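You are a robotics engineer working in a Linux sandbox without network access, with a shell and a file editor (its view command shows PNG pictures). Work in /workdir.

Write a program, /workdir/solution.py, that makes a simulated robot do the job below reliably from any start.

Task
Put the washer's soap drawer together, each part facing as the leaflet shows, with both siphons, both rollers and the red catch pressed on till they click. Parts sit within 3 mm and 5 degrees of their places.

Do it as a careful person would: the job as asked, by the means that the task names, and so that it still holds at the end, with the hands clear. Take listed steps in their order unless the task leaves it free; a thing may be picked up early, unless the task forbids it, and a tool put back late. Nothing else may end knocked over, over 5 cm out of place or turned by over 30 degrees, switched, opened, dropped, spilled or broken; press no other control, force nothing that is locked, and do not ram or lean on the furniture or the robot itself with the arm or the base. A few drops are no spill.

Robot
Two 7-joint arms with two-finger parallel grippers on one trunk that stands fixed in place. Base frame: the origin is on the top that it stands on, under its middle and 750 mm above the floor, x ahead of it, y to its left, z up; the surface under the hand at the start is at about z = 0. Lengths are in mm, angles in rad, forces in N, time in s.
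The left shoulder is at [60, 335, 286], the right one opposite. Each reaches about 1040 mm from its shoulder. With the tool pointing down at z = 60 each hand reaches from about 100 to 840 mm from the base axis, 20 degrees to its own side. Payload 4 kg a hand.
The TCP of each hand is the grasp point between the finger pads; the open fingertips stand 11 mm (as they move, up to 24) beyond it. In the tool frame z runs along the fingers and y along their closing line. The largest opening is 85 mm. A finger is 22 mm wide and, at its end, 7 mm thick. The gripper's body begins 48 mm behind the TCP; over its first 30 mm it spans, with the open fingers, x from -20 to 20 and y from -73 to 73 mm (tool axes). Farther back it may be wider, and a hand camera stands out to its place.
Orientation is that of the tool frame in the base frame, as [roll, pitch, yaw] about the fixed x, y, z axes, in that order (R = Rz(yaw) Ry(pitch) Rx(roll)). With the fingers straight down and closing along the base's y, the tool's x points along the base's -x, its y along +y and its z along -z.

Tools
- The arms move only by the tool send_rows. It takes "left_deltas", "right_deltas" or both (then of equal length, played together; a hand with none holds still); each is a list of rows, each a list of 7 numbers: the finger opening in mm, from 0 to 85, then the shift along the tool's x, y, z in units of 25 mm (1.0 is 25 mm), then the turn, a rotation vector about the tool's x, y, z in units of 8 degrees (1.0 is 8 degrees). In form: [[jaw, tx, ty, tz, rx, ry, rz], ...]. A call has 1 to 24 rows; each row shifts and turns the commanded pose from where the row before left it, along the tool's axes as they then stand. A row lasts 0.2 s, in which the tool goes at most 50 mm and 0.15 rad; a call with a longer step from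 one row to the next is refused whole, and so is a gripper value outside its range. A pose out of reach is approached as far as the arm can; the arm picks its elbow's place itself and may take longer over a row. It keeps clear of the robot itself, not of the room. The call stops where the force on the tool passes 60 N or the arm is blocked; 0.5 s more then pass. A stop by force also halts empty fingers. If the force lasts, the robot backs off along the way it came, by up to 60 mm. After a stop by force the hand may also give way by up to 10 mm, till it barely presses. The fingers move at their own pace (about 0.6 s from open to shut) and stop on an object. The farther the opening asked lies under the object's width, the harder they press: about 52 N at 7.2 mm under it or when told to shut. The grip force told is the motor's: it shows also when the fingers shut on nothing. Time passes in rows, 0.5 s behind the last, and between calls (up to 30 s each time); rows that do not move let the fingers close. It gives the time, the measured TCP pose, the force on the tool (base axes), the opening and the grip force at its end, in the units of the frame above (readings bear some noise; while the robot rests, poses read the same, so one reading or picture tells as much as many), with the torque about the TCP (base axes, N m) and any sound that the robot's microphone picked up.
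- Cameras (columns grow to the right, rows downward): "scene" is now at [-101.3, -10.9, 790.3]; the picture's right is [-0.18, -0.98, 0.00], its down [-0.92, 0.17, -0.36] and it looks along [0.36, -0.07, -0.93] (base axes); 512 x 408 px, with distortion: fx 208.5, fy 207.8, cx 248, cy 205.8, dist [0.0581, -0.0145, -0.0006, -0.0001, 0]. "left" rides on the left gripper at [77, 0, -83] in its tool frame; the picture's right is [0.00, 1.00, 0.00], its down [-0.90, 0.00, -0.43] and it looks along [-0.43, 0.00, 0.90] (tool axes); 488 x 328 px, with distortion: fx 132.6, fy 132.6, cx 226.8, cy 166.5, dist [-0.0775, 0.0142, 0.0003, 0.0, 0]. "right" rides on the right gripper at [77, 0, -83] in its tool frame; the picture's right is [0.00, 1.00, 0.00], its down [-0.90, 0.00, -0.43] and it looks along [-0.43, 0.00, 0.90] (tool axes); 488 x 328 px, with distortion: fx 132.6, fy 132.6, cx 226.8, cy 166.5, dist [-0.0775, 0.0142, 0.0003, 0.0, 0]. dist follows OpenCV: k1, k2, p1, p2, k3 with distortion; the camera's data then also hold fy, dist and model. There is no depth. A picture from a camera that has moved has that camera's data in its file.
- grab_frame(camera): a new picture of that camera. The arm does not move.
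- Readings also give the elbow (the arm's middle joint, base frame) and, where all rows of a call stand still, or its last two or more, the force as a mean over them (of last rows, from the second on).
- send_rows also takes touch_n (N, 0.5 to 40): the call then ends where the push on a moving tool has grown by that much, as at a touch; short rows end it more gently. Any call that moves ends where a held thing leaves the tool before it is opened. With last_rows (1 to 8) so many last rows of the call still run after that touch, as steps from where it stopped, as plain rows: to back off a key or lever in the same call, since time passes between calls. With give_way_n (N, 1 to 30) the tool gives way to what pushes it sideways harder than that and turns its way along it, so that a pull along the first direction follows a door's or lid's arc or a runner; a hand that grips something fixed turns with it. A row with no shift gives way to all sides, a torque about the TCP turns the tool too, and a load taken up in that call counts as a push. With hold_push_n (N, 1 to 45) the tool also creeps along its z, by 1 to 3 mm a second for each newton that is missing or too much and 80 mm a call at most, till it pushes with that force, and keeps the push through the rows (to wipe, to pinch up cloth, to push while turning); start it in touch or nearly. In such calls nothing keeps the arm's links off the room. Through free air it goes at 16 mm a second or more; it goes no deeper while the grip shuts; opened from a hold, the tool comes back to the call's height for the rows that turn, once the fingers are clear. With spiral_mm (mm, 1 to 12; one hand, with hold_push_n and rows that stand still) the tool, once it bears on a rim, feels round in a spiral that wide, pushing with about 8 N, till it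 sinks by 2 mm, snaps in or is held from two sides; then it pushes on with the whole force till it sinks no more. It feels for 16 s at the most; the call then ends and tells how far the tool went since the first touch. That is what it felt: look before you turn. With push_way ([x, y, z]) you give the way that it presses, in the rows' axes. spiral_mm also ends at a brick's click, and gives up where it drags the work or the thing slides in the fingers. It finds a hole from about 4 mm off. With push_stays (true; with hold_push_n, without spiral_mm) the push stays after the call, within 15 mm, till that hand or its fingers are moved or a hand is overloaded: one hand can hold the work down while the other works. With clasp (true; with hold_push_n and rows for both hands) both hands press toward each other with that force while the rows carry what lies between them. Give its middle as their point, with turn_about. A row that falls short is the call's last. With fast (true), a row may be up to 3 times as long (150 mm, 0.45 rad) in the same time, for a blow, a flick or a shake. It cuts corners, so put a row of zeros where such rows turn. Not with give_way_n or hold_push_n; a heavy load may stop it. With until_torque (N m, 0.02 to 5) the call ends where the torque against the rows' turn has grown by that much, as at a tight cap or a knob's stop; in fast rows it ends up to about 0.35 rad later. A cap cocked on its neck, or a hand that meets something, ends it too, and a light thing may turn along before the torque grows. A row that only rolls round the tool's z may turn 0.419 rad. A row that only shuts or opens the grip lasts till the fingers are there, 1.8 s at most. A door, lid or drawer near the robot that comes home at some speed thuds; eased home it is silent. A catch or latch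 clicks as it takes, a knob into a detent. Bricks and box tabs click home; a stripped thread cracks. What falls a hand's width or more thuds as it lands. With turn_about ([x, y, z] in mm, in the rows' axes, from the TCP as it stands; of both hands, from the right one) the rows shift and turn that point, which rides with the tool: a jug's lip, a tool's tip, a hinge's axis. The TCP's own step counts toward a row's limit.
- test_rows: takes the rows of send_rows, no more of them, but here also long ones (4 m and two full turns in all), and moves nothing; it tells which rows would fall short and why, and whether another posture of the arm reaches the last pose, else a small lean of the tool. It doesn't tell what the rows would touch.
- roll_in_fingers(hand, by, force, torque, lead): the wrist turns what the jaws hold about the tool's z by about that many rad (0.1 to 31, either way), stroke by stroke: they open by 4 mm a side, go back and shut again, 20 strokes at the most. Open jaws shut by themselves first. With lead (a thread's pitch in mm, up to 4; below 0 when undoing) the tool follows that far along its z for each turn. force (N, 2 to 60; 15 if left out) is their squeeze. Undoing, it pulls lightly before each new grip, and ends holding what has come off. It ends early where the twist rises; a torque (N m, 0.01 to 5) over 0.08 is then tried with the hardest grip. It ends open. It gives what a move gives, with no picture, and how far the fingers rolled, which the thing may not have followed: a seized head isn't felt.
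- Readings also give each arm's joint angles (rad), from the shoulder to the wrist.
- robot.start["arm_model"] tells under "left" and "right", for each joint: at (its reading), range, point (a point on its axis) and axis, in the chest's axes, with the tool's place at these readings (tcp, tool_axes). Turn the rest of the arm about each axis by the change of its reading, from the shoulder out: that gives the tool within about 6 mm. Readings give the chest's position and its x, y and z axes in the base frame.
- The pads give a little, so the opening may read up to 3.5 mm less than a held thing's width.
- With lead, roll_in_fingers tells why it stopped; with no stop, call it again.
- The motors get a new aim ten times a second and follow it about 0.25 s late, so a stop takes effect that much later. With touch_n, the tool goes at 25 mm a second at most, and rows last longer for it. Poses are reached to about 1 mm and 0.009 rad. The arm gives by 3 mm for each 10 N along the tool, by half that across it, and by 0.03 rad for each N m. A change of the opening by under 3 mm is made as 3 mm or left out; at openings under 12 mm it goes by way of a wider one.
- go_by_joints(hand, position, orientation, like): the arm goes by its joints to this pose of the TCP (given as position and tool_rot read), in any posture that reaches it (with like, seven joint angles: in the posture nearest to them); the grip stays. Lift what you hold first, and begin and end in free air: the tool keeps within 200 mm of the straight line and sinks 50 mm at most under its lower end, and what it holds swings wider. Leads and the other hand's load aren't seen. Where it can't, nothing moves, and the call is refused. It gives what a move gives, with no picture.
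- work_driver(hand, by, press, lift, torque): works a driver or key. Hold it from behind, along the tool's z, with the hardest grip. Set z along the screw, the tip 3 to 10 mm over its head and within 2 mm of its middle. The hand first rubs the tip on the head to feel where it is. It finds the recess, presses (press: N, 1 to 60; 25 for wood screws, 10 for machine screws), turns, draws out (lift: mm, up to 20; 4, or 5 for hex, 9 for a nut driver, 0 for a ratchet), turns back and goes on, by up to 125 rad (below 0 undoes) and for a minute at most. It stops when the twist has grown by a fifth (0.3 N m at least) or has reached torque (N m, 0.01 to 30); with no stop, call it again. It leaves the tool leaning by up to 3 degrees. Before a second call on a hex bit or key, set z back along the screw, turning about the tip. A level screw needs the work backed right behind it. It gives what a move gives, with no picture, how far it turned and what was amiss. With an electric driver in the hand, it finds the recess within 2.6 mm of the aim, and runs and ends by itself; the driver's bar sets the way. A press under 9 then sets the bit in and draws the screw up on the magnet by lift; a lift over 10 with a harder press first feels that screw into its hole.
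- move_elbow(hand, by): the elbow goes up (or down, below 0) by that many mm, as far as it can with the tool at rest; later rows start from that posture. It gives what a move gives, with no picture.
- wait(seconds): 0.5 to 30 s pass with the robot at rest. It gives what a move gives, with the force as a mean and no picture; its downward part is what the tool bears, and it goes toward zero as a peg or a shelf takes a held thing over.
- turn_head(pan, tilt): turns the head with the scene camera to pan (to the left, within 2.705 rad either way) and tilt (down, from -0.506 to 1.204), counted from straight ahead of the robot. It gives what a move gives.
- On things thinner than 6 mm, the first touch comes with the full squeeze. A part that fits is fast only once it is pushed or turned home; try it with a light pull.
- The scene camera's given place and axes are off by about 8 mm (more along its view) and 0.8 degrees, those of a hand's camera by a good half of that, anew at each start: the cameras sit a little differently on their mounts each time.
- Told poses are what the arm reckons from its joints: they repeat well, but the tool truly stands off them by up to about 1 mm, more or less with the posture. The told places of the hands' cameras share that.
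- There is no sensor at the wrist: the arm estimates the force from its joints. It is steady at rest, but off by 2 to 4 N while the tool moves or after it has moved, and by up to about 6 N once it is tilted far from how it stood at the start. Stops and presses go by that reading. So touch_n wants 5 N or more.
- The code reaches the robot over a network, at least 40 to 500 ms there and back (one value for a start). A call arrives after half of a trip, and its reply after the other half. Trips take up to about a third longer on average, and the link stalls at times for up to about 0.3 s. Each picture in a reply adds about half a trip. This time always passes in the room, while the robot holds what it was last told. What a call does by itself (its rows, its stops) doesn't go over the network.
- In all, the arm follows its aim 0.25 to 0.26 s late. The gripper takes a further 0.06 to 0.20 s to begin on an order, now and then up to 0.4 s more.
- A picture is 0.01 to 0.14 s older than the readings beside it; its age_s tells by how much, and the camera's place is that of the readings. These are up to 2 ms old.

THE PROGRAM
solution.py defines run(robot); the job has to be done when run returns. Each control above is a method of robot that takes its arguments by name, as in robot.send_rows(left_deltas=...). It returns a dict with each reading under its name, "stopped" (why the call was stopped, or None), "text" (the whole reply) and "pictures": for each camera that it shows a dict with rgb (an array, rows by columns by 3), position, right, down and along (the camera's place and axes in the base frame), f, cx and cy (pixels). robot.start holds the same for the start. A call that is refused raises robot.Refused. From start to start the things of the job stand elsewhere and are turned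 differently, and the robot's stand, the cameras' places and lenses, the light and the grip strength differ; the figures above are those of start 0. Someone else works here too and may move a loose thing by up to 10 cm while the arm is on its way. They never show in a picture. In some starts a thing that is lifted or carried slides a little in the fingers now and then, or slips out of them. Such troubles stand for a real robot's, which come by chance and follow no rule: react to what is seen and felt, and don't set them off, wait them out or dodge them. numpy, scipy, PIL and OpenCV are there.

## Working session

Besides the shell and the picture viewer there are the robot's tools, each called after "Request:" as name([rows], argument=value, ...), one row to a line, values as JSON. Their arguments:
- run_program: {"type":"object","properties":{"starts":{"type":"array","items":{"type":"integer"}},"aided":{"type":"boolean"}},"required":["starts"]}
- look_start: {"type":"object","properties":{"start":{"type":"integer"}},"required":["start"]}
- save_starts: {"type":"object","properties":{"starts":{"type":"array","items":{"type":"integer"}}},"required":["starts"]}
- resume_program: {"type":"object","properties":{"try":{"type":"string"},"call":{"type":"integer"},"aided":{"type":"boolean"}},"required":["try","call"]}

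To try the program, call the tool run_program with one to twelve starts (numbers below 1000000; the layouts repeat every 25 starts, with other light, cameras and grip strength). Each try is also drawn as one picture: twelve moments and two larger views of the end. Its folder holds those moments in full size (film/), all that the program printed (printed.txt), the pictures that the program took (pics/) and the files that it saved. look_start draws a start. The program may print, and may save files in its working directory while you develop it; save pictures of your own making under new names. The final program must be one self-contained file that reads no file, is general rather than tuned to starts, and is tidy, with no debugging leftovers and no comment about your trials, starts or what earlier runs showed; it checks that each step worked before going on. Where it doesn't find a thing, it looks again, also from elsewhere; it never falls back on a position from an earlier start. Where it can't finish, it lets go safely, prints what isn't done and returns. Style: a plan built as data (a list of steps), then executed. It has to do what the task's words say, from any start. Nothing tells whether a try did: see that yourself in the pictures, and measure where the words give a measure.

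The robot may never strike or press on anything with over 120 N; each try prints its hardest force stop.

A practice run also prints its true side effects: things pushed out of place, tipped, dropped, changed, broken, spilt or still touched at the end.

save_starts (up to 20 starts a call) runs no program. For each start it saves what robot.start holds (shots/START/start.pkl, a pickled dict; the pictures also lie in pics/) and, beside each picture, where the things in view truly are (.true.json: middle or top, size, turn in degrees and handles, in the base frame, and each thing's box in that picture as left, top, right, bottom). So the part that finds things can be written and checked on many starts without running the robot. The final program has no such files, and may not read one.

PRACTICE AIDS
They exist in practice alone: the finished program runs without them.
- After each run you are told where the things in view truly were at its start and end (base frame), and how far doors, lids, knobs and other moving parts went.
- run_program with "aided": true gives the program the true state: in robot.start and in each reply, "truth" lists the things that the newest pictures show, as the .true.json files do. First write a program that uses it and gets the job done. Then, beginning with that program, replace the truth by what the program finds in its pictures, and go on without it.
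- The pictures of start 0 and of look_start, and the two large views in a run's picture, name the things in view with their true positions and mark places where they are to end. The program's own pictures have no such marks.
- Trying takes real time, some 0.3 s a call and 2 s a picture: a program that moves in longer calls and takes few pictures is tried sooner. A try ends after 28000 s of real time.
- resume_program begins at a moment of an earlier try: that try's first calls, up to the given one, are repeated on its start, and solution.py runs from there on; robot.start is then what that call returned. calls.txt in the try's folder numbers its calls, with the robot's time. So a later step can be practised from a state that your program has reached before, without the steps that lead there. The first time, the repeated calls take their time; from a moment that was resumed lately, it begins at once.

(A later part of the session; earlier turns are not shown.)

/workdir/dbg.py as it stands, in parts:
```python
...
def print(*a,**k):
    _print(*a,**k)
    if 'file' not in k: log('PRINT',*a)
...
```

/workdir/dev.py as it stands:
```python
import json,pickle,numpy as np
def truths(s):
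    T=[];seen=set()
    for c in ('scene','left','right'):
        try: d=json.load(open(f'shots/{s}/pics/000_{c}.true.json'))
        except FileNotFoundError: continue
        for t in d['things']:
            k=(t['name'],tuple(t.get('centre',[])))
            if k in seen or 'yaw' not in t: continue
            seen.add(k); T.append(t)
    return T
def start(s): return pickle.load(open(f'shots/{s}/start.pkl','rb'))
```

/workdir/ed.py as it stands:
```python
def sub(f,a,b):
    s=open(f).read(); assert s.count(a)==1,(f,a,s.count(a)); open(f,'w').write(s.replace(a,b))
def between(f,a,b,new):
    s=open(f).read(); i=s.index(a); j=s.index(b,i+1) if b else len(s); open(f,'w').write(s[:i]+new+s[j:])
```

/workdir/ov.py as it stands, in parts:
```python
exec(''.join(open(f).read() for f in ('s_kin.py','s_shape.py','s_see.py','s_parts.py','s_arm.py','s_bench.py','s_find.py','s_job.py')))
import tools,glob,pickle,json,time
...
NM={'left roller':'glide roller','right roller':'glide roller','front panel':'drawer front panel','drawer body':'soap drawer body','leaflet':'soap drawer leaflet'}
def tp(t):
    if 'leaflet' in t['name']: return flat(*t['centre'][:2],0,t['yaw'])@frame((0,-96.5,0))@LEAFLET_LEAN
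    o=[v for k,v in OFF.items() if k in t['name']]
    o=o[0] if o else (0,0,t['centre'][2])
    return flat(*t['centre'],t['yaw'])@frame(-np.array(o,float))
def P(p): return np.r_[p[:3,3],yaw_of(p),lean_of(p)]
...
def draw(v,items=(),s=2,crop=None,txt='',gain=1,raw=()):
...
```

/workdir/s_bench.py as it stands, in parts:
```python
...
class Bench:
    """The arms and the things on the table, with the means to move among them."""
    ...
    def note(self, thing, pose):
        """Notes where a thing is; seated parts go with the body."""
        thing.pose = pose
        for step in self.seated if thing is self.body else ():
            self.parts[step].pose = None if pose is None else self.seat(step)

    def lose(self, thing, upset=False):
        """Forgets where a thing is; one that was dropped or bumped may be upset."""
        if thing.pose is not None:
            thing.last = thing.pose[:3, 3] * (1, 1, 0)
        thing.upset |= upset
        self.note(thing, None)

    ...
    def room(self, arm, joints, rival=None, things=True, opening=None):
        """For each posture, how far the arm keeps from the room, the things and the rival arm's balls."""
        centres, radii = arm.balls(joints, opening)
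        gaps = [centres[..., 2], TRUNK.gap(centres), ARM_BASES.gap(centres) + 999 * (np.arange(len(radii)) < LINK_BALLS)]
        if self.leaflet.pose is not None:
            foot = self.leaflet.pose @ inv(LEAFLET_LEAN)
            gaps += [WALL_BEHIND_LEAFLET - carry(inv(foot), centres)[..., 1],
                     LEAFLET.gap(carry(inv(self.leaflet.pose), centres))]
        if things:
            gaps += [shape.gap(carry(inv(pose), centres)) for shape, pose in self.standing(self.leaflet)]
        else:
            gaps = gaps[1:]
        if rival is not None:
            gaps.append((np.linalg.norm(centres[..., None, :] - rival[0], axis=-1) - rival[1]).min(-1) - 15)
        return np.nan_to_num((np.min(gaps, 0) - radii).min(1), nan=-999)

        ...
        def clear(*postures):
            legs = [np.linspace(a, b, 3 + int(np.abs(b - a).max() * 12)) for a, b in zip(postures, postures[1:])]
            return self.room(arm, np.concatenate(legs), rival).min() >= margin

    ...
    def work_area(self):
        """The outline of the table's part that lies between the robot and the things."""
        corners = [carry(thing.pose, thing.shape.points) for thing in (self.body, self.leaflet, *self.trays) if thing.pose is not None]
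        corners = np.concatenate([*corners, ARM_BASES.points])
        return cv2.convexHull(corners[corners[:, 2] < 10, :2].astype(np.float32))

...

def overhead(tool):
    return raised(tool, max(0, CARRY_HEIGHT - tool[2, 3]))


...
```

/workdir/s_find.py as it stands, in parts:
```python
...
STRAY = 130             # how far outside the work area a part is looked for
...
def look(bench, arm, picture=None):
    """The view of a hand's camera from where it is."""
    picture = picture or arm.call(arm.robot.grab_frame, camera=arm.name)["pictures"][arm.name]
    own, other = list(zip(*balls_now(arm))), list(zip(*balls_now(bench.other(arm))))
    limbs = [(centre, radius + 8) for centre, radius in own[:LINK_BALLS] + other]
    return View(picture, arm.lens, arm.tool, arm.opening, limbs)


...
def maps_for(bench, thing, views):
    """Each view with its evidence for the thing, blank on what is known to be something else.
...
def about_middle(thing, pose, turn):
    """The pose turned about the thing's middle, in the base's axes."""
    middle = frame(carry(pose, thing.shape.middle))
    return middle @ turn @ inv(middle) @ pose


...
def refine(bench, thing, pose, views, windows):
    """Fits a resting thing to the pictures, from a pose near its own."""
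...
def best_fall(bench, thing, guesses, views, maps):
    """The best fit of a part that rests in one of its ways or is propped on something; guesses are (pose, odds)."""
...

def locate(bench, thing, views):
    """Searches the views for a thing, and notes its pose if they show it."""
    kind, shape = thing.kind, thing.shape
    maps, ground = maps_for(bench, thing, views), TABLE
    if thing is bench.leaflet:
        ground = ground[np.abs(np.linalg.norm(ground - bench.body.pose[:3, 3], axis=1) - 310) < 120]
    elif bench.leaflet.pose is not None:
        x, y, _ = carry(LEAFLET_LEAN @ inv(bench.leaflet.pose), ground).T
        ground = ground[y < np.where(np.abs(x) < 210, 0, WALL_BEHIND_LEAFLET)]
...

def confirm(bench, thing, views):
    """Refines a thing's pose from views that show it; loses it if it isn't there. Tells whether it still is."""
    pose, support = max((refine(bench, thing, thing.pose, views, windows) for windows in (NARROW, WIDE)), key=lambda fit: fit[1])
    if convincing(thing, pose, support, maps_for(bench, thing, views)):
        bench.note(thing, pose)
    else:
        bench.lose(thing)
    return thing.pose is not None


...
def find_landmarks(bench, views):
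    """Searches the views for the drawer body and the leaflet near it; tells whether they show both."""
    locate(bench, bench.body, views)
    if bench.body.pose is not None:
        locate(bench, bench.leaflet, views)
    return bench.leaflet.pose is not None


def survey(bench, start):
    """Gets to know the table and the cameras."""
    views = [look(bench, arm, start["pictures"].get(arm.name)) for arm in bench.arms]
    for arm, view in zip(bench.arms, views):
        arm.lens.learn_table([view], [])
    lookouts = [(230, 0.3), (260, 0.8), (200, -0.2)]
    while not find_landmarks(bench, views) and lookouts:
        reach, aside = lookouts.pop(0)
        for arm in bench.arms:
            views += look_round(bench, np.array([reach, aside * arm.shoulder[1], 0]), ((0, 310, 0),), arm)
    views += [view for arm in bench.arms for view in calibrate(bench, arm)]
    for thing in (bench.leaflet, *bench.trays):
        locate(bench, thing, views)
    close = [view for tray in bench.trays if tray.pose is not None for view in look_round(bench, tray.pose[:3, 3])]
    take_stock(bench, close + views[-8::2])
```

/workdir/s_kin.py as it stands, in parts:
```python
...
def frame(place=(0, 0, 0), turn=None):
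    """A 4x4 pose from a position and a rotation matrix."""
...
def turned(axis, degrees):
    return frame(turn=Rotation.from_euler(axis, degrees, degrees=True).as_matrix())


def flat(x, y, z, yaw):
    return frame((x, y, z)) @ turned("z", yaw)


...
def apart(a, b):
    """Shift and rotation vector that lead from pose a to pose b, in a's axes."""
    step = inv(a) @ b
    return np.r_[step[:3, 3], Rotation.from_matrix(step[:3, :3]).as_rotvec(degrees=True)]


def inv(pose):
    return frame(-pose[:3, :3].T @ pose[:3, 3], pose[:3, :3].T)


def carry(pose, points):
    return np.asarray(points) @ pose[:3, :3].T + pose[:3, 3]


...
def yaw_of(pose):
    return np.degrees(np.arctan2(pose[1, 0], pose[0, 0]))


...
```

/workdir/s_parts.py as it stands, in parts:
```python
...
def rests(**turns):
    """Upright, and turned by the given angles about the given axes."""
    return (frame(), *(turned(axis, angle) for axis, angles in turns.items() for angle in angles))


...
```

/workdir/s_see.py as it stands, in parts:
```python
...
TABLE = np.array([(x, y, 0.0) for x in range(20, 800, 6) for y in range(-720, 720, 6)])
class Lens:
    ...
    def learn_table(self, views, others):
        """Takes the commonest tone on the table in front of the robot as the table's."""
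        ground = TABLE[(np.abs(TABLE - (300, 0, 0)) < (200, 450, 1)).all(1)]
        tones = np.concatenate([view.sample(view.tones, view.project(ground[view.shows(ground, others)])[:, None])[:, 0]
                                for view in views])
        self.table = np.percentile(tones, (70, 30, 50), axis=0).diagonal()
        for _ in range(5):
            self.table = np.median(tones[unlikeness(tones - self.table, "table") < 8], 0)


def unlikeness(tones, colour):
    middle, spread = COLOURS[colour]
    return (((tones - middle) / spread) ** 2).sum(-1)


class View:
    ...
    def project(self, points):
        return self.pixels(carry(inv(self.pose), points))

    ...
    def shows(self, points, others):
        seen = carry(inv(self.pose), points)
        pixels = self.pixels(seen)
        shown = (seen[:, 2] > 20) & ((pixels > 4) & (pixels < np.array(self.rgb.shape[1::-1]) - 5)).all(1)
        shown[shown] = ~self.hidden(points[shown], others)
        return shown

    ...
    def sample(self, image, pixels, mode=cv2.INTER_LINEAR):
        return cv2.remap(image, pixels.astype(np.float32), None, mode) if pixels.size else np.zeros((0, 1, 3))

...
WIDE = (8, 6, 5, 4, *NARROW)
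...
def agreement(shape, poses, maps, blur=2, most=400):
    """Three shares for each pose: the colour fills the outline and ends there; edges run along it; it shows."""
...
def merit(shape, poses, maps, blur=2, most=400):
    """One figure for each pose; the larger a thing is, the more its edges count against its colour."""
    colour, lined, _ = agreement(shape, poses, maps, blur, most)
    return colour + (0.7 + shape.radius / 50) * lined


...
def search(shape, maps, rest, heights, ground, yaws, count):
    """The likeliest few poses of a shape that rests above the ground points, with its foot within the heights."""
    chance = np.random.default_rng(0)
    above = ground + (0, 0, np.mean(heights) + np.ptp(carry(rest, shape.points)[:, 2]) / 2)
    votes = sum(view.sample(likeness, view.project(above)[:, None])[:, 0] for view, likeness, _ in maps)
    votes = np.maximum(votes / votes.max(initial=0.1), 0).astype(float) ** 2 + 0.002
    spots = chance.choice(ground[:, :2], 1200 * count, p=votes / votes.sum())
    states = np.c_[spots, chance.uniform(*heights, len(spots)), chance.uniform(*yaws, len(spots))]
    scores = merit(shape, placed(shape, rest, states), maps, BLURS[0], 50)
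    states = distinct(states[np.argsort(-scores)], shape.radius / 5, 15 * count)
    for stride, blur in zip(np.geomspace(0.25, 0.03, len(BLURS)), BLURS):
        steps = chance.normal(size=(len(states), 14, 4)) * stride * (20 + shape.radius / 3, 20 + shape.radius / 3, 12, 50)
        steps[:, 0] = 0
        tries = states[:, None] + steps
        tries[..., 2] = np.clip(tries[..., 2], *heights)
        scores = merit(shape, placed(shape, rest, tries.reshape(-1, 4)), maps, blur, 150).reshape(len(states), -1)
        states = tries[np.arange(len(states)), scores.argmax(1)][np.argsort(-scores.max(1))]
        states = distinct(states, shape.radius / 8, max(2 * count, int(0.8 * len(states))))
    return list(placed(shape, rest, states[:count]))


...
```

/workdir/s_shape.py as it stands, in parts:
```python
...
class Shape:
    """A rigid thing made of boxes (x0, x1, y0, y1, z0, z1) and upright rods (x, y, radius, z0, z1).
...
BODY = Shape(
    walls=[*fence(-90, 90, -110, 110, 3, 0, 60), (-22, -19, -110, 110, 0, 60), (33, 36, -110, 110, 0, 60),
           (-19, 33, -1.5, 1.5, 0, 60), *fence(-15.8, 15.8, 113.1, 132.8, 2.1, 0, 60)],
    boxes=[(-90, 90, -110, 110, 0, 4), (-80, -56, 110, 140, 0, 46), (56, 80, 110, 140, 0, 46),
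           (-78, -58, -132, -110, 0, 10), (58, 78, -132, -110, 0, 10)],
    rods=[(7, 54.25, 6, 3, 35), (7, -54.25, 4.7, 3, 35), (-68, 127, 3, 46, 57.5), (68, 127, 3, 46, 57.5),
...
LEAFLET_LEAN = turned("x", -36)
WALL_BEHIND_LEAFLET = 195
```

Request:
save_starts(starts=[220,221,222,223,224,225,226,227,228,229,230,231,232,233,234,235,236,237,238,239])

```text
shots/220: start.pkl, pics/000_scene.true.json, pics/000_right.true.json, pics/000_left.true.json
shots/221: start.pkl, pics/000_scene.true.json, pics/000_right.true.json, pics/000_left.true.json
shots/222: start.pkl, pics/000_scene.true.json, pics/000_right.true.json, pics/000_left.true.json
shots/223: start.pkl, pics/000_scene.true.json, pics/000_right.true.json, pics/000_left.true.json
shots/224: start.pkl, pics/000_scene.true.json, pics/000_right.true.json, pics/000_left.true.json
shots/225: start.pkl, pics/000_scene.true.json, pics/000_right.true.json, pics/000_left.true.json
shots/226: start.pkl, pics/000_scene.true.json, pics/000_right.true.json, pics/000_left.true.json
shots/227: start.pkl, pics/000_scene.true.json, pics/000_right.true.json, pics/000_left.true.json
shots/228: start.pkl, pics/000_scene.true.json, pics/000_right.true.json, pics/000_left.true.json
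shots/229: start.pkl, pics/000_scene.true.json, pics/000_right.true.json, pics/000_left.true.json
shots/230: start.pkl, pics/000_scene.true.json, pics/000_right.true.json, pics/000_left.true.json
shots/231: start.pkl, pics/000_scene.true.json, pics/000_right.true.json, pics/000_left.true.json
shots/232: start.pkl, pics/000_scene.true.json, pics/000_right.true.json, pics/000_left.true.json
shots/233: start.pkl, pics/000_scene.true.json, pics/000_right.true.json, pics/000_left.true.json
shots/234: start.pkl, pics/000_scene.true.json, pics/000_right.true.json, pics/000_left.true.json
shots/235: start.pkl, pics/000_scene.true.json, pics/000_right.true.json, pics/000_left.true.json
shots/236: start.pkl, pics/000_scene.true.json, pics/000_right.true.json, pics/000_left.true.json
shots/237: start.pkl, pics/000_scene.true.json, pics/000_right.true.json, pics/000_left.true.json
shots/238: start.pkl, pics/000_scene.true.json, pics/000_right.true.json, pics/000_left.true.json
shots/239: start.pkl, pics/000_scene.true.json, pics/000_right.true.json, pics/000_left.true.json
```

Request:
save_starts(starts=[240,241,242,243,244,245,246,247,248,249,250,251,252,253,254,255,256,257,258,259])

```text
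shots/240: start.pkl, pics/000_scene.true.json, pics/000_right.true.json, pics/000_left.true.json
shots/241: start.pkl, pics/000_scene.true.json, pics/000_right.true.json, pics/000_left.true.json
shots/242: start.pkl, pics/000_scene.true.json, pics/000_right.true.json, pics/000_left.true.json
shots/243: start.pkl, pics/000_scene.true.json, pics/000_right.true.json, pics/000_left.true.json
shots/244: start.pkl, pics/000_scene.true.json, pics/000_right.true.json, pics/000_left.true.json
shots/245: start.pkl, pics/000_scene.true.json, pics/000_right.true.json, pics/000_left.true.json
shots/246: start.pkl, pics/000_scene.true.json, pics/000_right.true.json, pics/000_left.true.json
shots/247: start.pkl, pics/000_scene.true.json, pics/000_right.true.json, pics/000_left.true.json
shots/248: start.pkl, pics/000_scene.true.json, pics/000_right.true.json, pics/000_left.true.json
shots/249: start.pkl, pics/000_scene.true.json, pics/000_right.true.json, pics/000_left.true.json
shots/250: start.pkl, pics/000_scene.true.json, pics/000_right.true.json, pics/000_left.true.json
shots/251: start.pkl, pics/000_scene.true.json, pics/000_right.true.json, pics/000_left.true.json
shots/252: start.pkl, pics/000_scene.true.json, pics/000_right.true.json, pics/000_left.true.json
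shots/253: start.pkl, pics/000_scene.true.json, pics/000_right.true.json, pics/000_left.true.json
shots/254: start.pkl, pics/000_scene.true.json, pics/000_right.true.json, pics/000_left.true.json
shots/255: start.pkl, pics/000_scene.true.json, pics/000_right.true.json, pics/000_left.true.json
shots/256: start.pkl, pics/000_scene.true.json, pics/000_right.true.json, pics/000_left.true.json
shots/257: start.pkl, pics/000_scene.true.json, pics/000_right.true.json, pics/000_left.true.json
shots/258: start.pkl, pics/000_scene.true.json, pics/000_right.true.json, pics/000_left.true.json
shots/259: start.pkl, pics/000_scene.true.json, pics/000_right.true.json, pics/000_left.true.json
```

Request:
save_starts(starts=[260,261,262,263,264,265,266,267,268,269,270,271,272,273,274,275,276,277,278,279])

```text
shots/260: start.pkl, pics/000_scene.true.json, pics/000_right.true.json, pics/000_left.true.json
shots/261: start.pkl, pics/000_scene.true.json, pics/000_right.true.json, pics/000_left.true.json
shots/262: start.pkl, pics/000_scene.true.json, pics/000_right.true.json, pics/000_left.true.json
shots/263: start.pkl, pics/000_scene.true.json, pics/000_right.true.json, pics/000_left.true.json
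shots/264: start.pkl, pics/000_scene.true.json, pics/000_right.true.json, pics/000_left.true.json
shots/265: start.pkl, pics/000_scene.true.json, pics/000_right.true.json, pics/000_left.true.json
shots/266: start.pkl, pics/000_scene.true.json, pics/000_right.true.json, pics/000_left.true.json
shots/267: start.pkl, pics/000_scene.true.json, pics/000_right.true.json, pics/000_left.true.json
shots/268: start.pkl, pics/000_scene.true.json, pics/000_right.true.json, pics/000_left.true.json
shots/269: start.pkl, pics/000_scene.true.json, pics/000_right.true.json, pics/000_left.true.json
shots/270: start.pkl, pics/000_scene.true.json, pics/000_right.true.json, pics/000_left.true.json
shots/271: start.pkl, pics/000_scene.true.json, pics/000_right.true.json, pics/000_left.true.json
shots/272: start.pkl, pics/000_scene.true.json, pics/000_right.true.json, pics/000_left.true.json
shots/273: start.pkl, pics/000_scene.true.json, pics/000_right.true.json, pics/000_left.true.json
shots/274: start.pkl, pics/000_scene.true.json, pics/000_right.true.json, pics/000_left.true.json
shots/275: start.pkl, pics/000_scene.true.json, pics/000_right.true.json, pics/000_left.true.json
shots/276: start.pkl, pics/000_scene.true.json, pics/000_right.true.json, pics/000_left.true.json
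shots/277: start.pkl, pics/000_scene.true.json, pics/000_right.true.json, pics/000_left.true.json
shots/278: start.pkl, pics/000_scene.true.json, pics/000_right.true.json, pics/000_left.true.json
shots/279: start.pkl, pics/000_scene.true.json, pics/000_right.true.json, pics/000_left.true.json
```

Request:
save_starts(starts=[280,281,282,283,284,285,286,287,288,289,290,291,292,293,294,295,296,297,298,299])

```text
shots/280: start.pkl, pics/000_scene.true.json, pics/000_right.true.json, pics/000_left.true.json
shots/281: start.pkl, pics/000_scene.true.json, pics/000_right.true.json, pics/000_left.true.json
shots/282: start.pkl, pics/000_scene.true.json, pics/000_right.true.json, pics/000_left.true.json
shots/283: start.pkl, pics/000_scene.true.json, pics/000_right.true.json, pics/000_left.true.json
shots/284: start.pkl, pics/000_scene.true.json, pics/000_right.true.json, pics/000_left.true.json
shots/285: start.pkl, pics/000_scene.true.json, pics/000_right.true.json, pics/000_left.true.json
shots/286: start.pkl, pics/000_scene.true.json, pics/000_right.true.json, pics/000_left.true.json
shots/287: start.pkl, pics/000_scene.true.json, pics/000_right.true.json, pics/000_left.true.json
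shots/288: start.pkl, pics/000_scene.true.json, pics/000_right.true.json, pics/000_left.true.json
shots/289: start.pkl, pics/000_scene.true.json, pics/000_right.true.json, pics/000_left.true.json
shots/290: start.pkl, pics/000_scene.true.json, pics/000_right.true.json, pics/000_left.true.json
shots/291: start.pkl, pics/000_scene.true.json, pics/000_right.true.json, pics/000_left.true.json
shots/292: start.pkl, pics/000_scene.true.json, pics/000_right.true.json, pics/000_left.true.json
shots/293: start.pkl, pics/000_scene.true.json, pics/000_right.true.json, pics/000_left.true.json
shots/294: start.pkl, pics/000_scene.true.json, pics/000_right.true.json, pics/000_left.true.json
shots/295: start.pkl, pics/000_scene.true.json, pics/000_right.true.json, pics/000_left.true.json
shots/296: start.pkl, pics/000_scene.true.json, pics/000_right.true.json, pics/000_left.true.json
shots/297: start.pkl, pics/000_scene.true.json, pics/000_right.true.json, pics/000_left.true.json
shots/298: start.pkl, pics/000_scene.true.json, pics/000_right.true.json, pics/000_left.true.json
shots/299: start.pkl, pics/000_scene.true.json, pics/000_right.true.json, pics/000_left.true.json
```

```bash
cd /workdir; ls shots | wc -l; grep -n "def search" -A22 s_see.py | head -5; python - <<'EOF'
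from ov import *
from dev import *
R=[]
for s in range(200,300):
    T={t['name']:t for t in truths(s)}
    if 'soap drawer leaflet' in T and 'soap drawer body' in T:
        f=tp(T['soap drawer leaflet'])@inv(LEAFLET_LEAN); R.append([*carry(inv(f),tp(T['soap drawer body'])[:3,3])[:2],yaw_of(f),*carry(inv(f),[0,0,0])[:2]])
R=np.array(R); print(len(R),R.min(0),R.max(0))
EOF
```

```text
125
272:def search(shape, maps, rest, heights, ground, yaws, count):
273-    """The likeliest few poses of a shape that rests above the ground points, with its foot within the heights."""
274-    chance = np.random.default_rng(0)
275-    above = ground + (0, 0, np.mean(heights) + np.ptp(carry(rest, shape.points)[:, 2]) / 2)
276-    votes = sum(view.sample(likeness, view.project(above)[:, None])[:, 0] for view, likeness, _ in maps)
100 [ -67.17 -232.33  -92.   -350.02 -538.5 ] [  98.28 -164.24  -45.    196.71 -338.37]
```

```bash
cd /workdir; python - <<'EOF'
from ed import *
sub('s_see.py','''        tries[..., 2] = np.clip(tries[..., 2], *heights)
''','''        tries[..., 2] = np.clip(tries[..., 2], *heights)
        tries[..., 3] = yaws[0] + (tries[..., 3] - yaws[0]) % np.ptp(yaws)
''')
between('s_find.py','def locate','def confirm','''def likely_ground(bench, thing):
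    """The points of the table on which a thing may be."""
    ground = TABLE
    if thing is bench.leaflet:
        return ground[np.abs(np.linalg.norm(ground - bench.body.pose[:3, 3], axis=1) - 310) < 120]
    if bench.leaflet.pose is not None:
        x, y, _ = from_leaflet(bench.leaflet.pose, ground).T
        ground = ground[y < np.where(np.abs(x) < 210, 0, WALL_BEHIND_LEAFLET)]
    if thing.kind.holds and all(tray.pose is not None for tray in bench.trays):
        area = bench.work_area()
        ground = ground[[cv2.pointPolygonTest(area, (x, y), True) > -STRAY for x, y, _ in ground]]
    return ground


def fall_guesses(bench, thing, maps, ground):
    """The likeliest poses of a part that has fallen onto the table or the drawer."""
    layers = [((0, 12), ground, 3)]
    if bench.body.pose is not None:
        layers.append(((40, 60), TABLE[(np.abs(carry(inv(bench.body.pose), TABLE)) < (105, 105, 1)).all(1)], 2))
    return [pose for rest in thing.kind.rests for heights, under, count in layers
            for pose in search(thing.shape, maps, rest, heights, under, thing.kind.yaws, count)]


def locate(bench, thing, views):
    """Searches the views for a thing, and notes its pose if they show it."""
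    kind, shape = thing.kind, thing.shape
    maps, ground = maps_for(bench, thing, views), likely_ground(bench, thing)
    poses = search(shape, maps, kind.rests[0], kind.heights, ground, kind.yaws, 5)
    if thing is bench.leaflet:
        poses = [pose for pose in poses if (np.abs(from_leaflet(pose, bench.body.pose[:3, 3]) + (0, 220, 0)) < 150).all()]
    elif len(kind.alike) == 1:
        poses += [about_middle(thing, pose, turned("z", 180)) for pose in poses[:2]]
    if not poses:
        return
    if thing.upset:
        guesses = [(pose, 0) for pose in poses + fall_guesses(bench, thing, maps, ground)]
        pose, support = best_fall(bench, thing, guesses + ([] if thing.pose is None else [(thing.pose, 0.1)]), views, maps)
    else:
        fits = [refine(bench, thing, pose, views, WIDE[1:]) for pose in poses]
        merits = merit(shape, np.array([pose for pose, _ in fits]), maps) + [support for _, support in fits]
        pose, support = fits[merits.argmax()]
    if convincing(thing, pose, support, maps, found_anew=True):
        bench.note(thing, pose)
    elif thing.upset:
        bench.lose(thing)


''')
sub('s_bench.py','''            foot = self.leaflet.pose @ inv(LEAFLET_LEAN)
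            gaps += [WALL_BEHIND_LEAFLET - carry(inv(foot), centres)[..., 1],
''','''            gaps += [WALL_BEHIND_LEAFLET - from_leaflet(self.leaflet.pose, centres)[..., 1],
''')
sub('s_bench.py','''def overhead(tool):''','''def from_leaflet(pose, points):
    """The points' places along the foot of a leaflet at that pose, behind it and above the table."""
    return carry(LEAFLET_LEAN @ inv(pose), points)


def overhead(tool):''')
EOF
cat > d3.py <<'EOF'
from ov import *
from dev import *
import sys,ov
class R: pass
_c=convincing; line=[]
def convincing(thing,pose,support,maps,**k):
    ok=_c(thing,pose,support,maps,**k); c,l,sh=(x[0] for x in agreement(thing.shape,pose[None],maps)); e=apart(tp(T[NM[thing.name]]),pose)
    line.append((thing.name[-4:],int(ok),round(support,2),round(float(l/sh),2),round(float(sh),2),int(np.linalg.norm(e[:3])),int(np.linalg.norm(e[3:])))); return ok
ov.convincing=convincing
for s in range(int(sys.argv[1]),int(sys.argv[2])):
    r=R(); r.start=start(s); b=Bench(r); T={t['name']:t for t in truths(s)}; line.clear()
    V=[look(b,arm,r.start['pictures'][arm.name]) for arm in b.arms]
    for arm,v in zip(b.arms,V): arm.lens.learn_table([v],[])
    find_landmarks(b,V)
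    bad=len(line)<2 or any(not x[1] or x[5]>25 or x[6]>6 for x in line)
    print(s,'BAD' if bad else 'ok',line,flush=True)
EOF
export OMP_NUM_THREADS=1; (python d3.py 200 250 > a.txt 2>&1 &) ; timeout 560 python d3.py 250 300 > b.txt 2>&1; sleep 15; cat a.txt b.txt | grep -c ok; cat a.txt b.txt | grep -v " ok "
```

```text
97
238 BAD [('body', 1, np.float64(0.62), 0.47, 0.95, 8, 0), ('flet', 1, np.float64(0.51), 0.47, 0.89, 32, 6)]
271 BAD [('body', 0, np.float64(0.39), 0.24, 0.68, 822, 117)]
288 BAD [('body', 1, np.float64(0.53), 0.5, 1.0, 8, 0), ('flet', 1, np.float64(0.47), 0.42, 0.89, 32, 5)]
```

```bash
cd /workdir; cat > g3.py <<'EOF'
from ov import *
from dev import *
import sys
class R: pass
s=int(sys.argv[1]); r=R(); r.start=start(s); b=Bench(r); T={t['name']:t for t in truths(s)}
V=[look(b,arm,r.start['pictures'][arm.name]) for arm in b.arms]
for arm,v in zip(b.arms,V): arm.lens.learn_table([v],[]); print(arm.lens.table)
maps=maps_for(b,b.body,V); true=tp(T['soap drawer body'])
q,sup=refine(b,b.body,true,V,WIDE[1:]); print(P(q),sup,[x[0] for x in agreement(BODY,q[None],maps)],merit(BODY,q[None],maps))
for p in search(BODY,maps,frame(),(0,0),TABLE,(0,360),5): print(P(p),merit(BODY,p[None],maps))
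cv2.imwrite('o.png',np.vstack([np.hstack([draw(w,s=1) for w in V]),np.hstack([cv2.cvtColor(((m[1]+1)*127).astype(np.uint8),cv2.COLOR_GRAY2BGR) for m in maps])]))
EOF
OMP_NUM_THREADS=1 python g3.py 271
```

```text
[ 0.04 -0.02  4.51]
[ 0.13 -0.53  4.37]
[365.91 215.55   0.    78.88   0.  ] 0.7020702070207021 [np.float64(0.2641009766726368), np.float32(0.63474107), np.float32(0.9881567)] [2.74]
[ 435.18 -555.26    0.      0.19    0.  ] [1.33]
[ 366.39 -616.38    0.   -163.19    0.  ] [1.34]
[ 433.32 -544.14    0.   -178.25    0.  ] [1.25]
[ 435.08 -587.78    0.   -178.42    0.  ] [1.07]
[ 385.42 -662.53    0.   -164.64    0.  ] [0.97]
```

View /workdir/o.png

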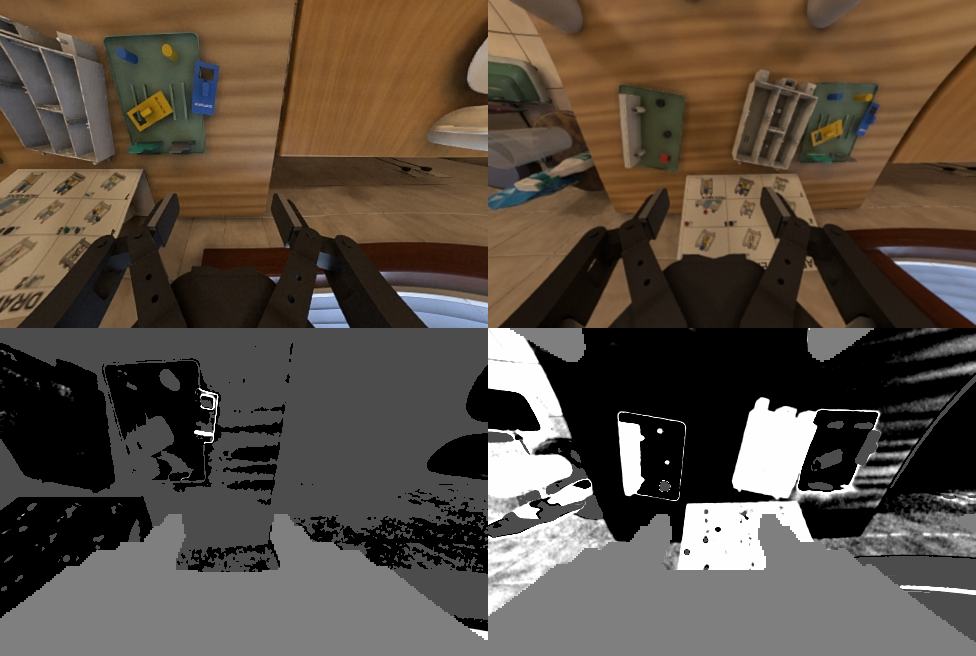

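```bash
cd /workdir; cat > d4.py <<'EOF'
from ov import *
from dev import *
import sys
class R: pass
def est(v,half,pc):
    ground = TABLE[(np.abs(TABLE - (300, 0, 0)) < (200, half, 1)).all(1)]
    tones=v.sample(v.tones, v.project(ground[v.shows(ground, [])])[:, None])[:, 0]
    t=np.percentile(tones, pc, axis=0).diagonal()
    for _ in range(5): t=np.median(tones[unlikeness(tones - t, "table") < 8], 0)
    return t
def ref(v,T):
    ground = TABLE[(np.abs(TABLE - (300, 50, 0)) < (200, 480, 1)).all(1)]
    others=[(BODY,tp(t)) for t in T if t['name']=='soap drawer body']+[(Shape([(-135,135,-135,135,0,40)],spacing=50),flat(*t['centre'][:2],0,t['yaw'])) for t in T if 'tray' in t['name']]
    tones=v.sample(v.tones, v.project(ground[v.shows(ground, others)])[:, None])[:, 0]
    return np.median(tones,0)
opts=[(450,(70,30,50)),(450,(85,15,50)),(550,(70,30,50)),(550,(80,20,50)),(550,(85,15,50))]
E=[]
ss=list(range(25))+list(range(200,300))
for s in ss:
    r=R(); r.start=start(s); b=Bench(r); T=truths(s)
    for arm in b.arms:
        v=look(b,arm,r.start['pictures'][arm.name]); q=ref(v,T)
        E.append([np.sqrt(unlikeness(est(v,*o)-q,'table')) for o in opts])
E=np.array(E)
for k,o in enumerate(opts): print(o,np.nanpercentile(E[:,k],(50,90,99,100)),np.isnan(E[:,k]).sum(),[(ss[i//2],i%2,round(E[i,k],1)) for i in np.where(~(E[:,k]<1.2))[0]])
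EOF
OMP_NUM_THREADS=1 python d4.py 2>&1 | cut -c1-400
```

```text
(450, (70, 30, 50)) [0.37 1.09 2.69 4.35] 0 [(2, np.int64(1), np.float64(2.0)), (4, np.int64(1), np.float64(1.4)), (9, np.int64(1), np.float64(3.4)), (13, np.int64(0), np.float64(1.3)), (16, np.int64(1), np.float64(1.3)), (24, np.int64(1), np.float64(1.7)), (202, np.int64(0), np.float64(1.3)), (202, np.int64(1), np.float64(1.9)), (204, np.int64(1), np.float64(1.3)), (209, np.int64(0), np.float64(1
(450, (85, 15, 50)) [0.33 0.9  1.59 3.32] 0 [(2, np.int64(0), np.float64(1.9)), (4, np.int64(1), np.float64(1.3)), (9, np.int64(1), np.float64(3.3)), (13, np.int64(0), np.float64(1.3)), (202, np.int64(0), np.float64(1.3)), (204, np.int64(1), np.float64(1.2)), (209, np.int64(0), np.float64(1.5)), (209, np.int64(1), np.float64(1.2)), (227, np.int64(0), np.float64(1.7)), (228, np.int64(0), np.float64
(550, (70, 30, 50)) [0.26 0.97 2.63 4.35] 0 [(2, np.int64(1), np.float64(1.8)), (9, np.int64(1), np.float64(3.4)), (202, np.int64(1), np.float64(1.3)), (209, np.int64(0), np.float64(1.3)), (209, np.int64(1), np.float64(1.2)), (214, np.int64(1), np.float64(1.2)), (227, np.int64(0), np.float64(1.2)), (228, np.int64(0), np.float64(1.3)), (240, np.int64(1), np.float64(1.2)), (242, np.int64(1), np.floa
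(550, (80, 20, 50)) [0.25 0.81 1.6  3.4 ] 0 [(2, np.int64(0), np.float64(1.9)), (9, np.int64(1), np.float64(3.4)), (209, np.int64(0), np.float64(1.3)), (214, np.int64(1), np.float64(1.2)), (227, np.int64(0), np.float64(1.5)), (228, np.int64(0), np.float64(1.3)), (228, np.int64(1), np.float64(1.3)), (240, np.int64(1), np.float64(1.2)), (288, np.int64(1), np.float64(1.2)), (292, np.int64(1), np.floa
(550, (85, 15, 50)) [0.25 0.79 1.63 2.87] 0 [(2, np.int64(0), np.float64(2.1)), (9, np.int64(1), np.float64(2.9)), (209, np.int64(0), np.float64(1.3)), (227, np.int64(0), np.float64(1.7)), (228, np.int64(0), np.float64(1.3)), (228, np.int64(1), np.float64(1.5)), (240, np.int64(1), np.float64(1.2)), (288, np.int64(1), np.float64(1.2)), (292, np.int64(1), np.float64(1.6))]
```

```bash
cd /workdir; python - <<'EOF'
from ed import *
sub('s_see.py','(200, 450, 1)).all(1)]','(200, 550, 1)).all(1)]')
sub('s_see.py','(70, 30, 50)','(85, 15, 50)')
sub('s_see.py','''"""Takes the commonest tone on the table in front of the robot as the table's."""''','''"""Takes the commonest warm tone in front of the robot as the table's."""''')
sub('s_find.py','''    locate(bench, bench.body, views)
    if bench.body.pose is not None:
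        locate(bench, bench.leaflet, views)
''','''    for arm in bench.arms:
        arm.lens.learn_table([view for view in views if view.lens is arm.lens], [])
    locate(bench, bench.body, views)
    if bench.body.pose is not None:
        locate(bench, bench.leaflet, views)
''')
sub('s_find.py','''    for arm, view in zip(bench.arms, views):
        arm.lens.learn_table([view], [])
    lookouts''','''    lookouts''')
EOF
grep -n -B14 -A12 "can't make way" runs/026_start63/log.txt | cut -c1-170 | head -44
```

```text
169-[359 c142]    r  at [ 330.7 -198.3   99.5] F [0.4 0.6 1.1] w 12.0 g 51.2 
170-[360 c143]    r  at [ 331.1 -198.1   99.8] F [0.4 0.7 1.1] w 12.0 g 50.3 
171-[361 c144]    r {'touch_n': 7} at [ 330.5 -197.6   93.8] F [-0.6  0.1  1.2] w 12.0 g 50.3 
172-[362 c145]    r {'touch_n': 7} at [ 336.5 -194.    93.2] F [-1.9  0.   0.1] w 12.0 g 51.0 
173-[363 c146]    r {'touch_n': 7} at [ 334.1 -195.1   87.5] F [2.1 0.3 0.8] w 12.0 g 50.9 
174-[364 c147]    r {'touch_n': 7} at [ 332.6 -195.9   84.3] F [-0.6  0.2  0.4] w 12.0 g 50.6 ["stopped in row 2 (right hand): TOUCH; the commanded pose now lies on the r
175-[365 c148]    r  at [ 332.7 -195.9   84.3] F [-0.5  0.2  0.2] w 20.8 g 0.1 
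176-[367 c149]    r  at [ 332.8 -195.8  114.4] F [ 0.7 -0.5  0.6] w 20.8 g 0.0 
177-[369 c151]    r  at [ 332.9 -195.3  135.2] F [-0.6 -0.4  0.5] w 20.8 g 0.0 
178-[370 c152]    r  at [ 332.2 -195.4  184.9] F [-0.3  0.1  0.9] w 20.8 g 0.1 
179-[370 c153] >> check_seats
180-[370 c153] confirm drawer body ok v[42, 43] sup 0.92 col 1.06 lin 0.71 shown 0.60 [ 334.8 -141.8    0.    -9.6    0. ] err [ 1.3  1.3  0.  -0.   0.   0.4] tilt 0
181-[370 c153] seatcheck bleach cover ok v[42, 43] shown 0.30 s0 0.83 err [ 1.4  1.8  0.  -0.   0.   0.4] tilt 0
182-[370 c153] >> take wide gate right  w4+9 cost 0.0 tilt 0 from [276.9 132.4   4.  -44.8   0. ]
183:[370 c153] PRINT wide gate: the right arm is blocked: the other one can't make way
184-[370 c153] >> take wide gate left  w4+9 cost 0.2 tilt 0 from [276.9 132.4   4.  -44.8   0. ]
185-[375 c154]    lJ  at [224.3  79.1 134.9] F [ 1.9 -0.6  1.1] w 20.8 g 0.1 
186-[377 c156]    l  at [329.8 185.7 134.6] F [ 0.5 -2.2  0.1] w 17.6 g 0.1 
187-[377 c157] confirm wide gate ok v[44, 45] sup 0.65 col 1.04 lin 0.44 shown 1.00 [277.4 131.3   4.  -45.    0. ] err [-0.6  1.2 -0.5 -0.   0.  -1. ] tilt 0
188-[378 c158]    l  at [276.9 132.  135.3] F [-0.2 -1.   0.5] w 12.8 g 0.1 
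189-[380 c159]    l {'touch_n': 10} at [277.5 131.6 108.5] F [ 0.5 -1.1  0.8] w 12.8 g 0.1 
190-[380 c160] confirm wide gate ok v[44, 45, 46] sup 0.71 col 1.03 lin 0.53 shown 0.98 [277.4 130.9   4.  -44.3   0. ] err [-0.4  0.9 -0.5 -0.   0.  -0.3] tilt 0
191-[382 c161]    l {'touch_n': 8} at [277.6 131.3  87. ] F [1.  0.6 1.3] w 12.8 g 0.0 
192-[384 c162]    l  at [277.6 131.2  86.8] F [0.8 0.2 1.2] w 4.0 g 46.9 
193-[385 c163]    l  at [277.7 131.3 106.6] F [ 1.3 -0.7  0.7] w 4.0 g 47.3 
194-[386 c164]    l  at [277.9 130.5 186.1] F [ 0.6 -0.1 -0.3] w 4.0 g 46.3 
195-[386 c164] >> insert wide gate left
--
199-[393 c167] confirm drawer body ok v[47] sup 0.96 col 1.20 lin 0.89 shown 0.68 [ 333.4 -141.9    0.    -9.5    0. ] err [-0.1  1.   0.  -0.   0.   0.5] tilt 0
200-[395 c168]    l {'touch_n': 10} at [ 283.9 -102.5  159.5] F [ 1.1 -0.7  0.8] w 4.0 g 46.5 
201-[395 c169] inhand wide gate [ 0.  -0.7 -0.2] tilt 0
202-[395 c169] confirm drawer body ok v[48] sup 0.96 col 1.23 lin 0.86 shown 0.68 [ 333.4 -142.     0.    -9.6    0. ] err [-0.1  0.9  0.  -0.   0.   0.4] tilt 0
203-[396 c170]    l {'touch_n': 10} at [ 284.2 -103.1  152.3] F [1.5 0.  1.5] w 4.0 g 46.8 
204-[400 c171]    l {'touch_n': 7} at [ 284.5 -103.9   87. ] F [ 0.1 -0.2  0.4] w 4.0 g 46.5 ["stopped in row 14 (left hand): TOUCH; the commanded pose now lies on the ro
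205-[401 c172]    l  at [ 284.5 -103.9   86.9] F [0.3 0.  0.2] w 12.8 g 0.0 
206-[403 c173]    l  at [ 284.7 -102.9  117.1] F [ 1.7 -1.5 -1.2] w 12.8 g 0.0 
207-[404 c175]    l  at [ 284.6 -102.8  137.7] F [-0.1 -0.6 -0.2] w 12.8 g 0.1 
208-[406 c176]    l  at [ 284.7 -102.3  185.3] F [ 0.8 -0.6 -0.5] w 12.8 g 0.2 
209-[406 c177] >> check_seats
210-[406 c177] confirm drawer body ok v[49, 50] sup 0.92 col 1.12 lin 0.91 shown 0.66 [ 333.1 -142.     0.    -9.6    0. ] err [-0.4  0.9  0.  -0.   0.   0.4] tilt 0
211-[406 c177] seatcheck wide gate ok v[49, 50] shown 0.35 s0 0.92 err [-0.8  0.5 -0.5 -0.   0.   0.4] tilt 0
212-[406 c177] >> take narrow gate right  w4+9 cost 1.0 tilt 0 from [210.7 196.3   4.  -44.3   0. ]
213:[406 c177] PRINT narrow gate: the right arm is blocked: the other one can't make way
214-[406 c177] >> take narrow gate left  w4+9 cost 2.0 tilt 10 from [210.7 196.3   4.  -44.3   0. ]
```

```bash
cd /workdir; for s in 52 60; do grep -B17 -A19 "doesn't go in" runs/026_start$s/log.txt | cut -c1-175; echo; done
```

```text
[345 c140]    rJ  at [ 234.2 -429.   339.5] F [0.4 2.2 0.5] w 27.6 g 0.0 
[348 c141]    lJ  at [ 275.1 -137.2  184.5] F [ 2.1  0.  -1.4] w 11.9 g 42.7 
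[348 c142] inhand bleach cover [-0.1 -0.3 -0.3] tilt 1
[348 c142] confirm drawer body ok v[43] sup 0.87 col 1.18 lin 0.81 shown 0.63 [ 292.6 -189.3    0.  -168.4    0. ] err [-0.3  0.3  0.  -0.   0.   0.6] tilt 0
[352 c143]    l {'touch_n': 10} at [ 270.1 -137.8  108.1] F [ 0.9 -1.3 -0.9] w 11.9 g 43.0 
[352 c144] inhand bleach cover [-0.2 -0.7 -0.9] tilt 1
[352 c144] confirm drawer body ok v[44] sup 0.94 col 0.99 lin 0.57 shown 0.55 [ 292.4 -188.8    0.  -168.5    0. ] err [-0.2 -0.3  0.  -0.   0.   0.5] tilt 0
[353 c145]    l {'touch_n': 10} at [ 269.6 -136.8  100.7] F [0.9 1.8 1.5] w 11.9 g 42.6 
[354 c146]    l {'touch_n': 10} at [ 270.1 -138.4   92. ] F [-1.3  2.6 10.4] w 11.9 g 43.3 
[355 c147]    l  at [ 269.7 -136.9   92.2] F [0.7 1.  3.3] w 11.9 g 42.6 
[356 c148]    l  at [ 272.6 -137.3   99.3] F [ 1.3 -1.1 -1.9] w 11.9 g 42.7 
[357 c149]    l  at [ 273.  -136.5  100.9] F [-0.4  0.9 -0.7] w 11.9 g 43.3 
[358 c150]    l  at [ 272.6 -136.6  101.7] F [ 0.5  0.5 -1.6] w 11.9 g 42.7 
[358 c151]    l {'touch_n': 7} at [ 272.8 -136.8   95.2] F [ 0.1 -1.4 -0.3] w 11.9 g 42.5 
[360 c152]    l {'touch_n': 7} at [ 269.3 -142.    94.9] F [-0.4  0.8 -0.4] w 11.9 g 42.8 
[360 c153]    l {'touch_n': 7} at [ 271.9 -141.4   91.9] F [-0.9 -2.   6. ] w 11.9 g 42.8 
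[362 c154]    l {'touch_n': 7} at [ 271.6 -140.9   89.6] F [ 0.9 -0.4 -0.4] w 12.2 g 42.4 ["stopped in row 3 (left hand): TOUCH; the commanded pose now lies on the row's line,
[362 c154] PRINT bleach cover: it doesn't go in
[363 c155]    l  at [ 271.1 -141.1  110.5] F [-0.5  1.  -1.7] w 12.2 g 42.7 
[364 c156]    l  at [ 271.2 -140.4  185.5] F [ 0.   1.6 -2.7] w 12.2 g 42.6 
[364 c156] >> insert bleach cover left
[365 c157]    lJ  at [ 275.  -136.6  185.5] F [-0.2 -0.7 -1.8] w 12.2 g 42.6 
[365 c158] inhand bleach cover [-0.  -0.9  0.5] tilt 2
[365 c158] confirm drawer body ok v[45] sup 0.87 col 1.04 lin 0.84 shown 0.62 [ 291.7 -193.5    0.  -167.8    0. ] err [-0.6 -0.5  0.  -0.   0.   0.2] tilt 0
[369 c159]    l {'touch_n': 10} at [ 267.9 -142.5  107.8] F [ 1.1 -1.2 -0.3] w 11.9 g 42.8 
[369 c160] inhand bleach cover [-0.  -1.   0.2] tilt 2
[369 c160] confirm drawer body ok v[46] sup 0.91 col 0.99 lin 0.58 shown 0.56 [ 291.4 -193.3    0.  -167.8    0. ] err [-0.4 -0.7  0.  -0.   0.   0.2] tilt 0
[370 c161]    l {'touch_n': 10} at [ 268.1 -141.7  101.2] F [0.9 0.3 0.8] w 11.9 g 42.7 
[371 c162]    l {'touch_n': 10} at [ 268.9 -142.7   91.8] F [-0.2  4.3  6.1] w 11.9 g 42.5 
[372 c163]    l  at [ 267.8 -142.1   92. ] F [0.9 2.  0.4] w 11.9 g 42.6 
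[373 c164]    l  at [ 271.7 -141.4  100. ] F [-1.   1.6 -2.3] w 11.9 g 43.2 
[374 c165]    l  at [ 271.2 -141.4  100.5] F [-0.1  1.5 -1.6] w 11.9 g 43.1 
[374 c166]    l  at [ 271.4 -141.3  101.7] F [ 0.6  2.  -1.6] w 11.9 g 42.8 
[375 c167]    l {'touch_n': 7} at [ 271.5 -141.8   94.1] F [ 0.9  1.1 -0.4] w 11.9 g 43.4 
[376 c168]    l {'touch_n': 7} at [ 267.2 -147.5   94.1] F [ 1.3 -0.2 -1.6] w 11.9 g 43.0 
[377 c169]    l {'touch_n': 7} at [ 270.  -144.7   89.1] F [-0.7  0.  -1.4] w 11.9 g 42.6 
[378 c170]    l {'touch_n': 7} at [ 272.2 -143.9   83.8] F [1.9 0.8 3.9] w 11.9 g 42.8 

[293 c97]    rJ  at [ 259.6 -329.3  339.7] F [-0.1  0.7 -0.2] w 27.7 g 0.1 
[296 c98]    lJ  at [ 271.8 -123.2  185. ] F [ 1.  -0.1  0.7] w 12.2 g 37.4 
[296 c99] inhand softener cover [ 0.7 -0.4  0.1] tilt 1
[296 c99] confirm drawer body ok v[33] sup 0.95 col 1.25 lin 0.61 shown 0.78 [ 320.7 -139.2    0.    78.4    0. ] err [ 0.5  0.4  0.  -0.  -0.   0.4] tilt 0
[301 c100]    l {'touch_n': 10} at [ 273.7 -116.8  107.9] F [ 1.8 -1.4 -0.3] w 12.2 g 36.5 
[301 c101] inhand softener cover [ 0.8 -0.   0.1] tilt 1
[301 c101] confirm drawer body ok v[34] sup 0.94 col 0.90 lin 0.59 shown 0.63 [ 320.1 -139.2    0.    78.4    0. ] err [ 0.4  1.   0.  -0.  -0.   0.4] tilt 0
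[302 c102]    l {'touch_n': 10} at [ 272.4 -117.2  101.9] F [ 0.8 -0.9 -1. ] w 12.2 g 37.1 
[304 c103]    l {'touch_n': 10} at [ 273.4 -118.3   91.9] F [ 1.7 -0.8  0.1] w 12.2 g 36.9 ["stopped in row 3 (left hand): TOUCH; the commanded pose now lies on the row's line
[305 c104]    l  at [ 272.6 -116.3   95.7] F [ 1.3 -1.2  1.2] w 12.2 g 37.4 
[306 c105]    l  at [ 272.5 -119.8  101.4] F [ 0.9 -1.   1.3] w 12.2 g 37.1 
[307 c106]    l  at [ 272.4 -120.   101. ] F [ 0.6 -1.6 -0.2] w 12.2 g 37.0 
[308 c107]    l  at [ 271.5 -120.6  100.3] F [-0.2 -1.1 -0.3] w 12.2 g 36.8 
[309 c108]    l {'touch_n': 7} at [ 271.8 -120.7   94.7] F [ 0.2 -0.4 -0.1] w 12.2 g 37.0 
[310 c109]    l {'touch_n': 7} at [ 278.2 -116.    94.1] F [ 0.7 -1.   0.7] w 12.2 g 36.4 
[312 c110]    l {'touch_n': 7} at [ 275.8 -120.4   92.4] F [1.3 0.1 4.6] w 12.2 g 37.3 
[313 c111]    l {'touch_n': 7} at [ 274.9 -120.2   90.8] F [ 2.1 -2.7  0.4] w 12.2 g 36.5 ["stopped in row 3 (left hand): TOUCH; the commanded pose now lies on the row's line,
[313 c111] PRINT softener cover: it doesn't go in
[314 c112]    l  at [ 276.1 -118.8  110.6] F [ 1.6 -0.6 -0.4] w 12.2 g 36.7 
[316 c113]    l  at [ 277.1 -118.5  185.3] F [ 1.9 -0.7  0. ] w 12.2 g 37.0 
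[316 c113] >> insert softener cover left
[317 c114]    lJ  at [ 272.7 -122.1  185.1] F [ 0.9 -1.   0.7] w 12.2 g 36.4 
[317 c115] inhand softener cover [ 0.8  0.4 -0.2] tilt 1
[317 c115] confirm drawer body ok v[35] sup 0.92 col 1.21 lin 0.62 shown 0.76 [ 323.3 -136.6    0.    78.4    0. ] err [ 0.1  0.6  0.  -0.  -0.   0.4] tilt 0
[321 c116]    l {'touch_n': 10} at [ 275.9 -114.2  108. ] F [1.1 0.2 0.7] w 12.2 g 37.0 
[321 c117] inhand softener cover [ 0.6 -0.6 -0.1] tilt 1
[321 c117] confirm drawer body ok v[36] sup 0.96 col 0.90 lin 0.58 shown 0.64 [ 322.9 -136.5    0.    78.4    0. ] err [ 0.2  1.   0.  -0.  -0.   0.4] tilt 0
[322 c118]    l {'touch_n': 10} at [ 275.2 -115.   101.3] F [ 0.7 -1.2  0.8] w 12.2 g 36.6 
[324 c119]    l {'touch_n': 10} at [ 276.3 -115.8   91.9] F [ 0.6 -0.5  8.6] w 12.2 g 37.3 
[325 c120]    l  at [ 275.7 -114.2   92. ] F [ 0.5 -1.   4. ] w 12.2 g 36.5 
[326 c121]    l  at [ 274.2 -116.9  100.8] F [ 0.2 -1.5  0.6] w 12.2 g 36.6 
[327 c122]    l  at [ 274.9 -117.2   99.9] F [ 0.2 -0.8 -0.2] w 12.2 g 36.2 
[328 c123]    l  at [ 275.  -116.9  101.4] F [-0.2 -0.4 -0.3] w 12.2 g 36.2 
[329 c124]    l {'touch_n': 7} at [ 274.9 -117.6   93.9] F [1.4 0.4 0.6] w 12.2 g 37.0 
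[330 c125]    l {'touch_n': 7} at [ 280.8 -114.1   95.2] F [ 0.1 -2.1 -0.8] w 12.2 g 36.2 
[331 c126]    l {'touch_n': 7} at [ 278.6 -116.    88.5] F [ 0.4 -1.   0.5] w 12.2 g 37.2 
[333 c127]    l {'touch_n': 7} at [ 277.  -118.2   84.2] F [ 1.4 -0.3  1.9] w 12.2 g 36.4 ["stopped in row 2 (left hand): TOUCH; the commanded pose now lies on the row's line,
```

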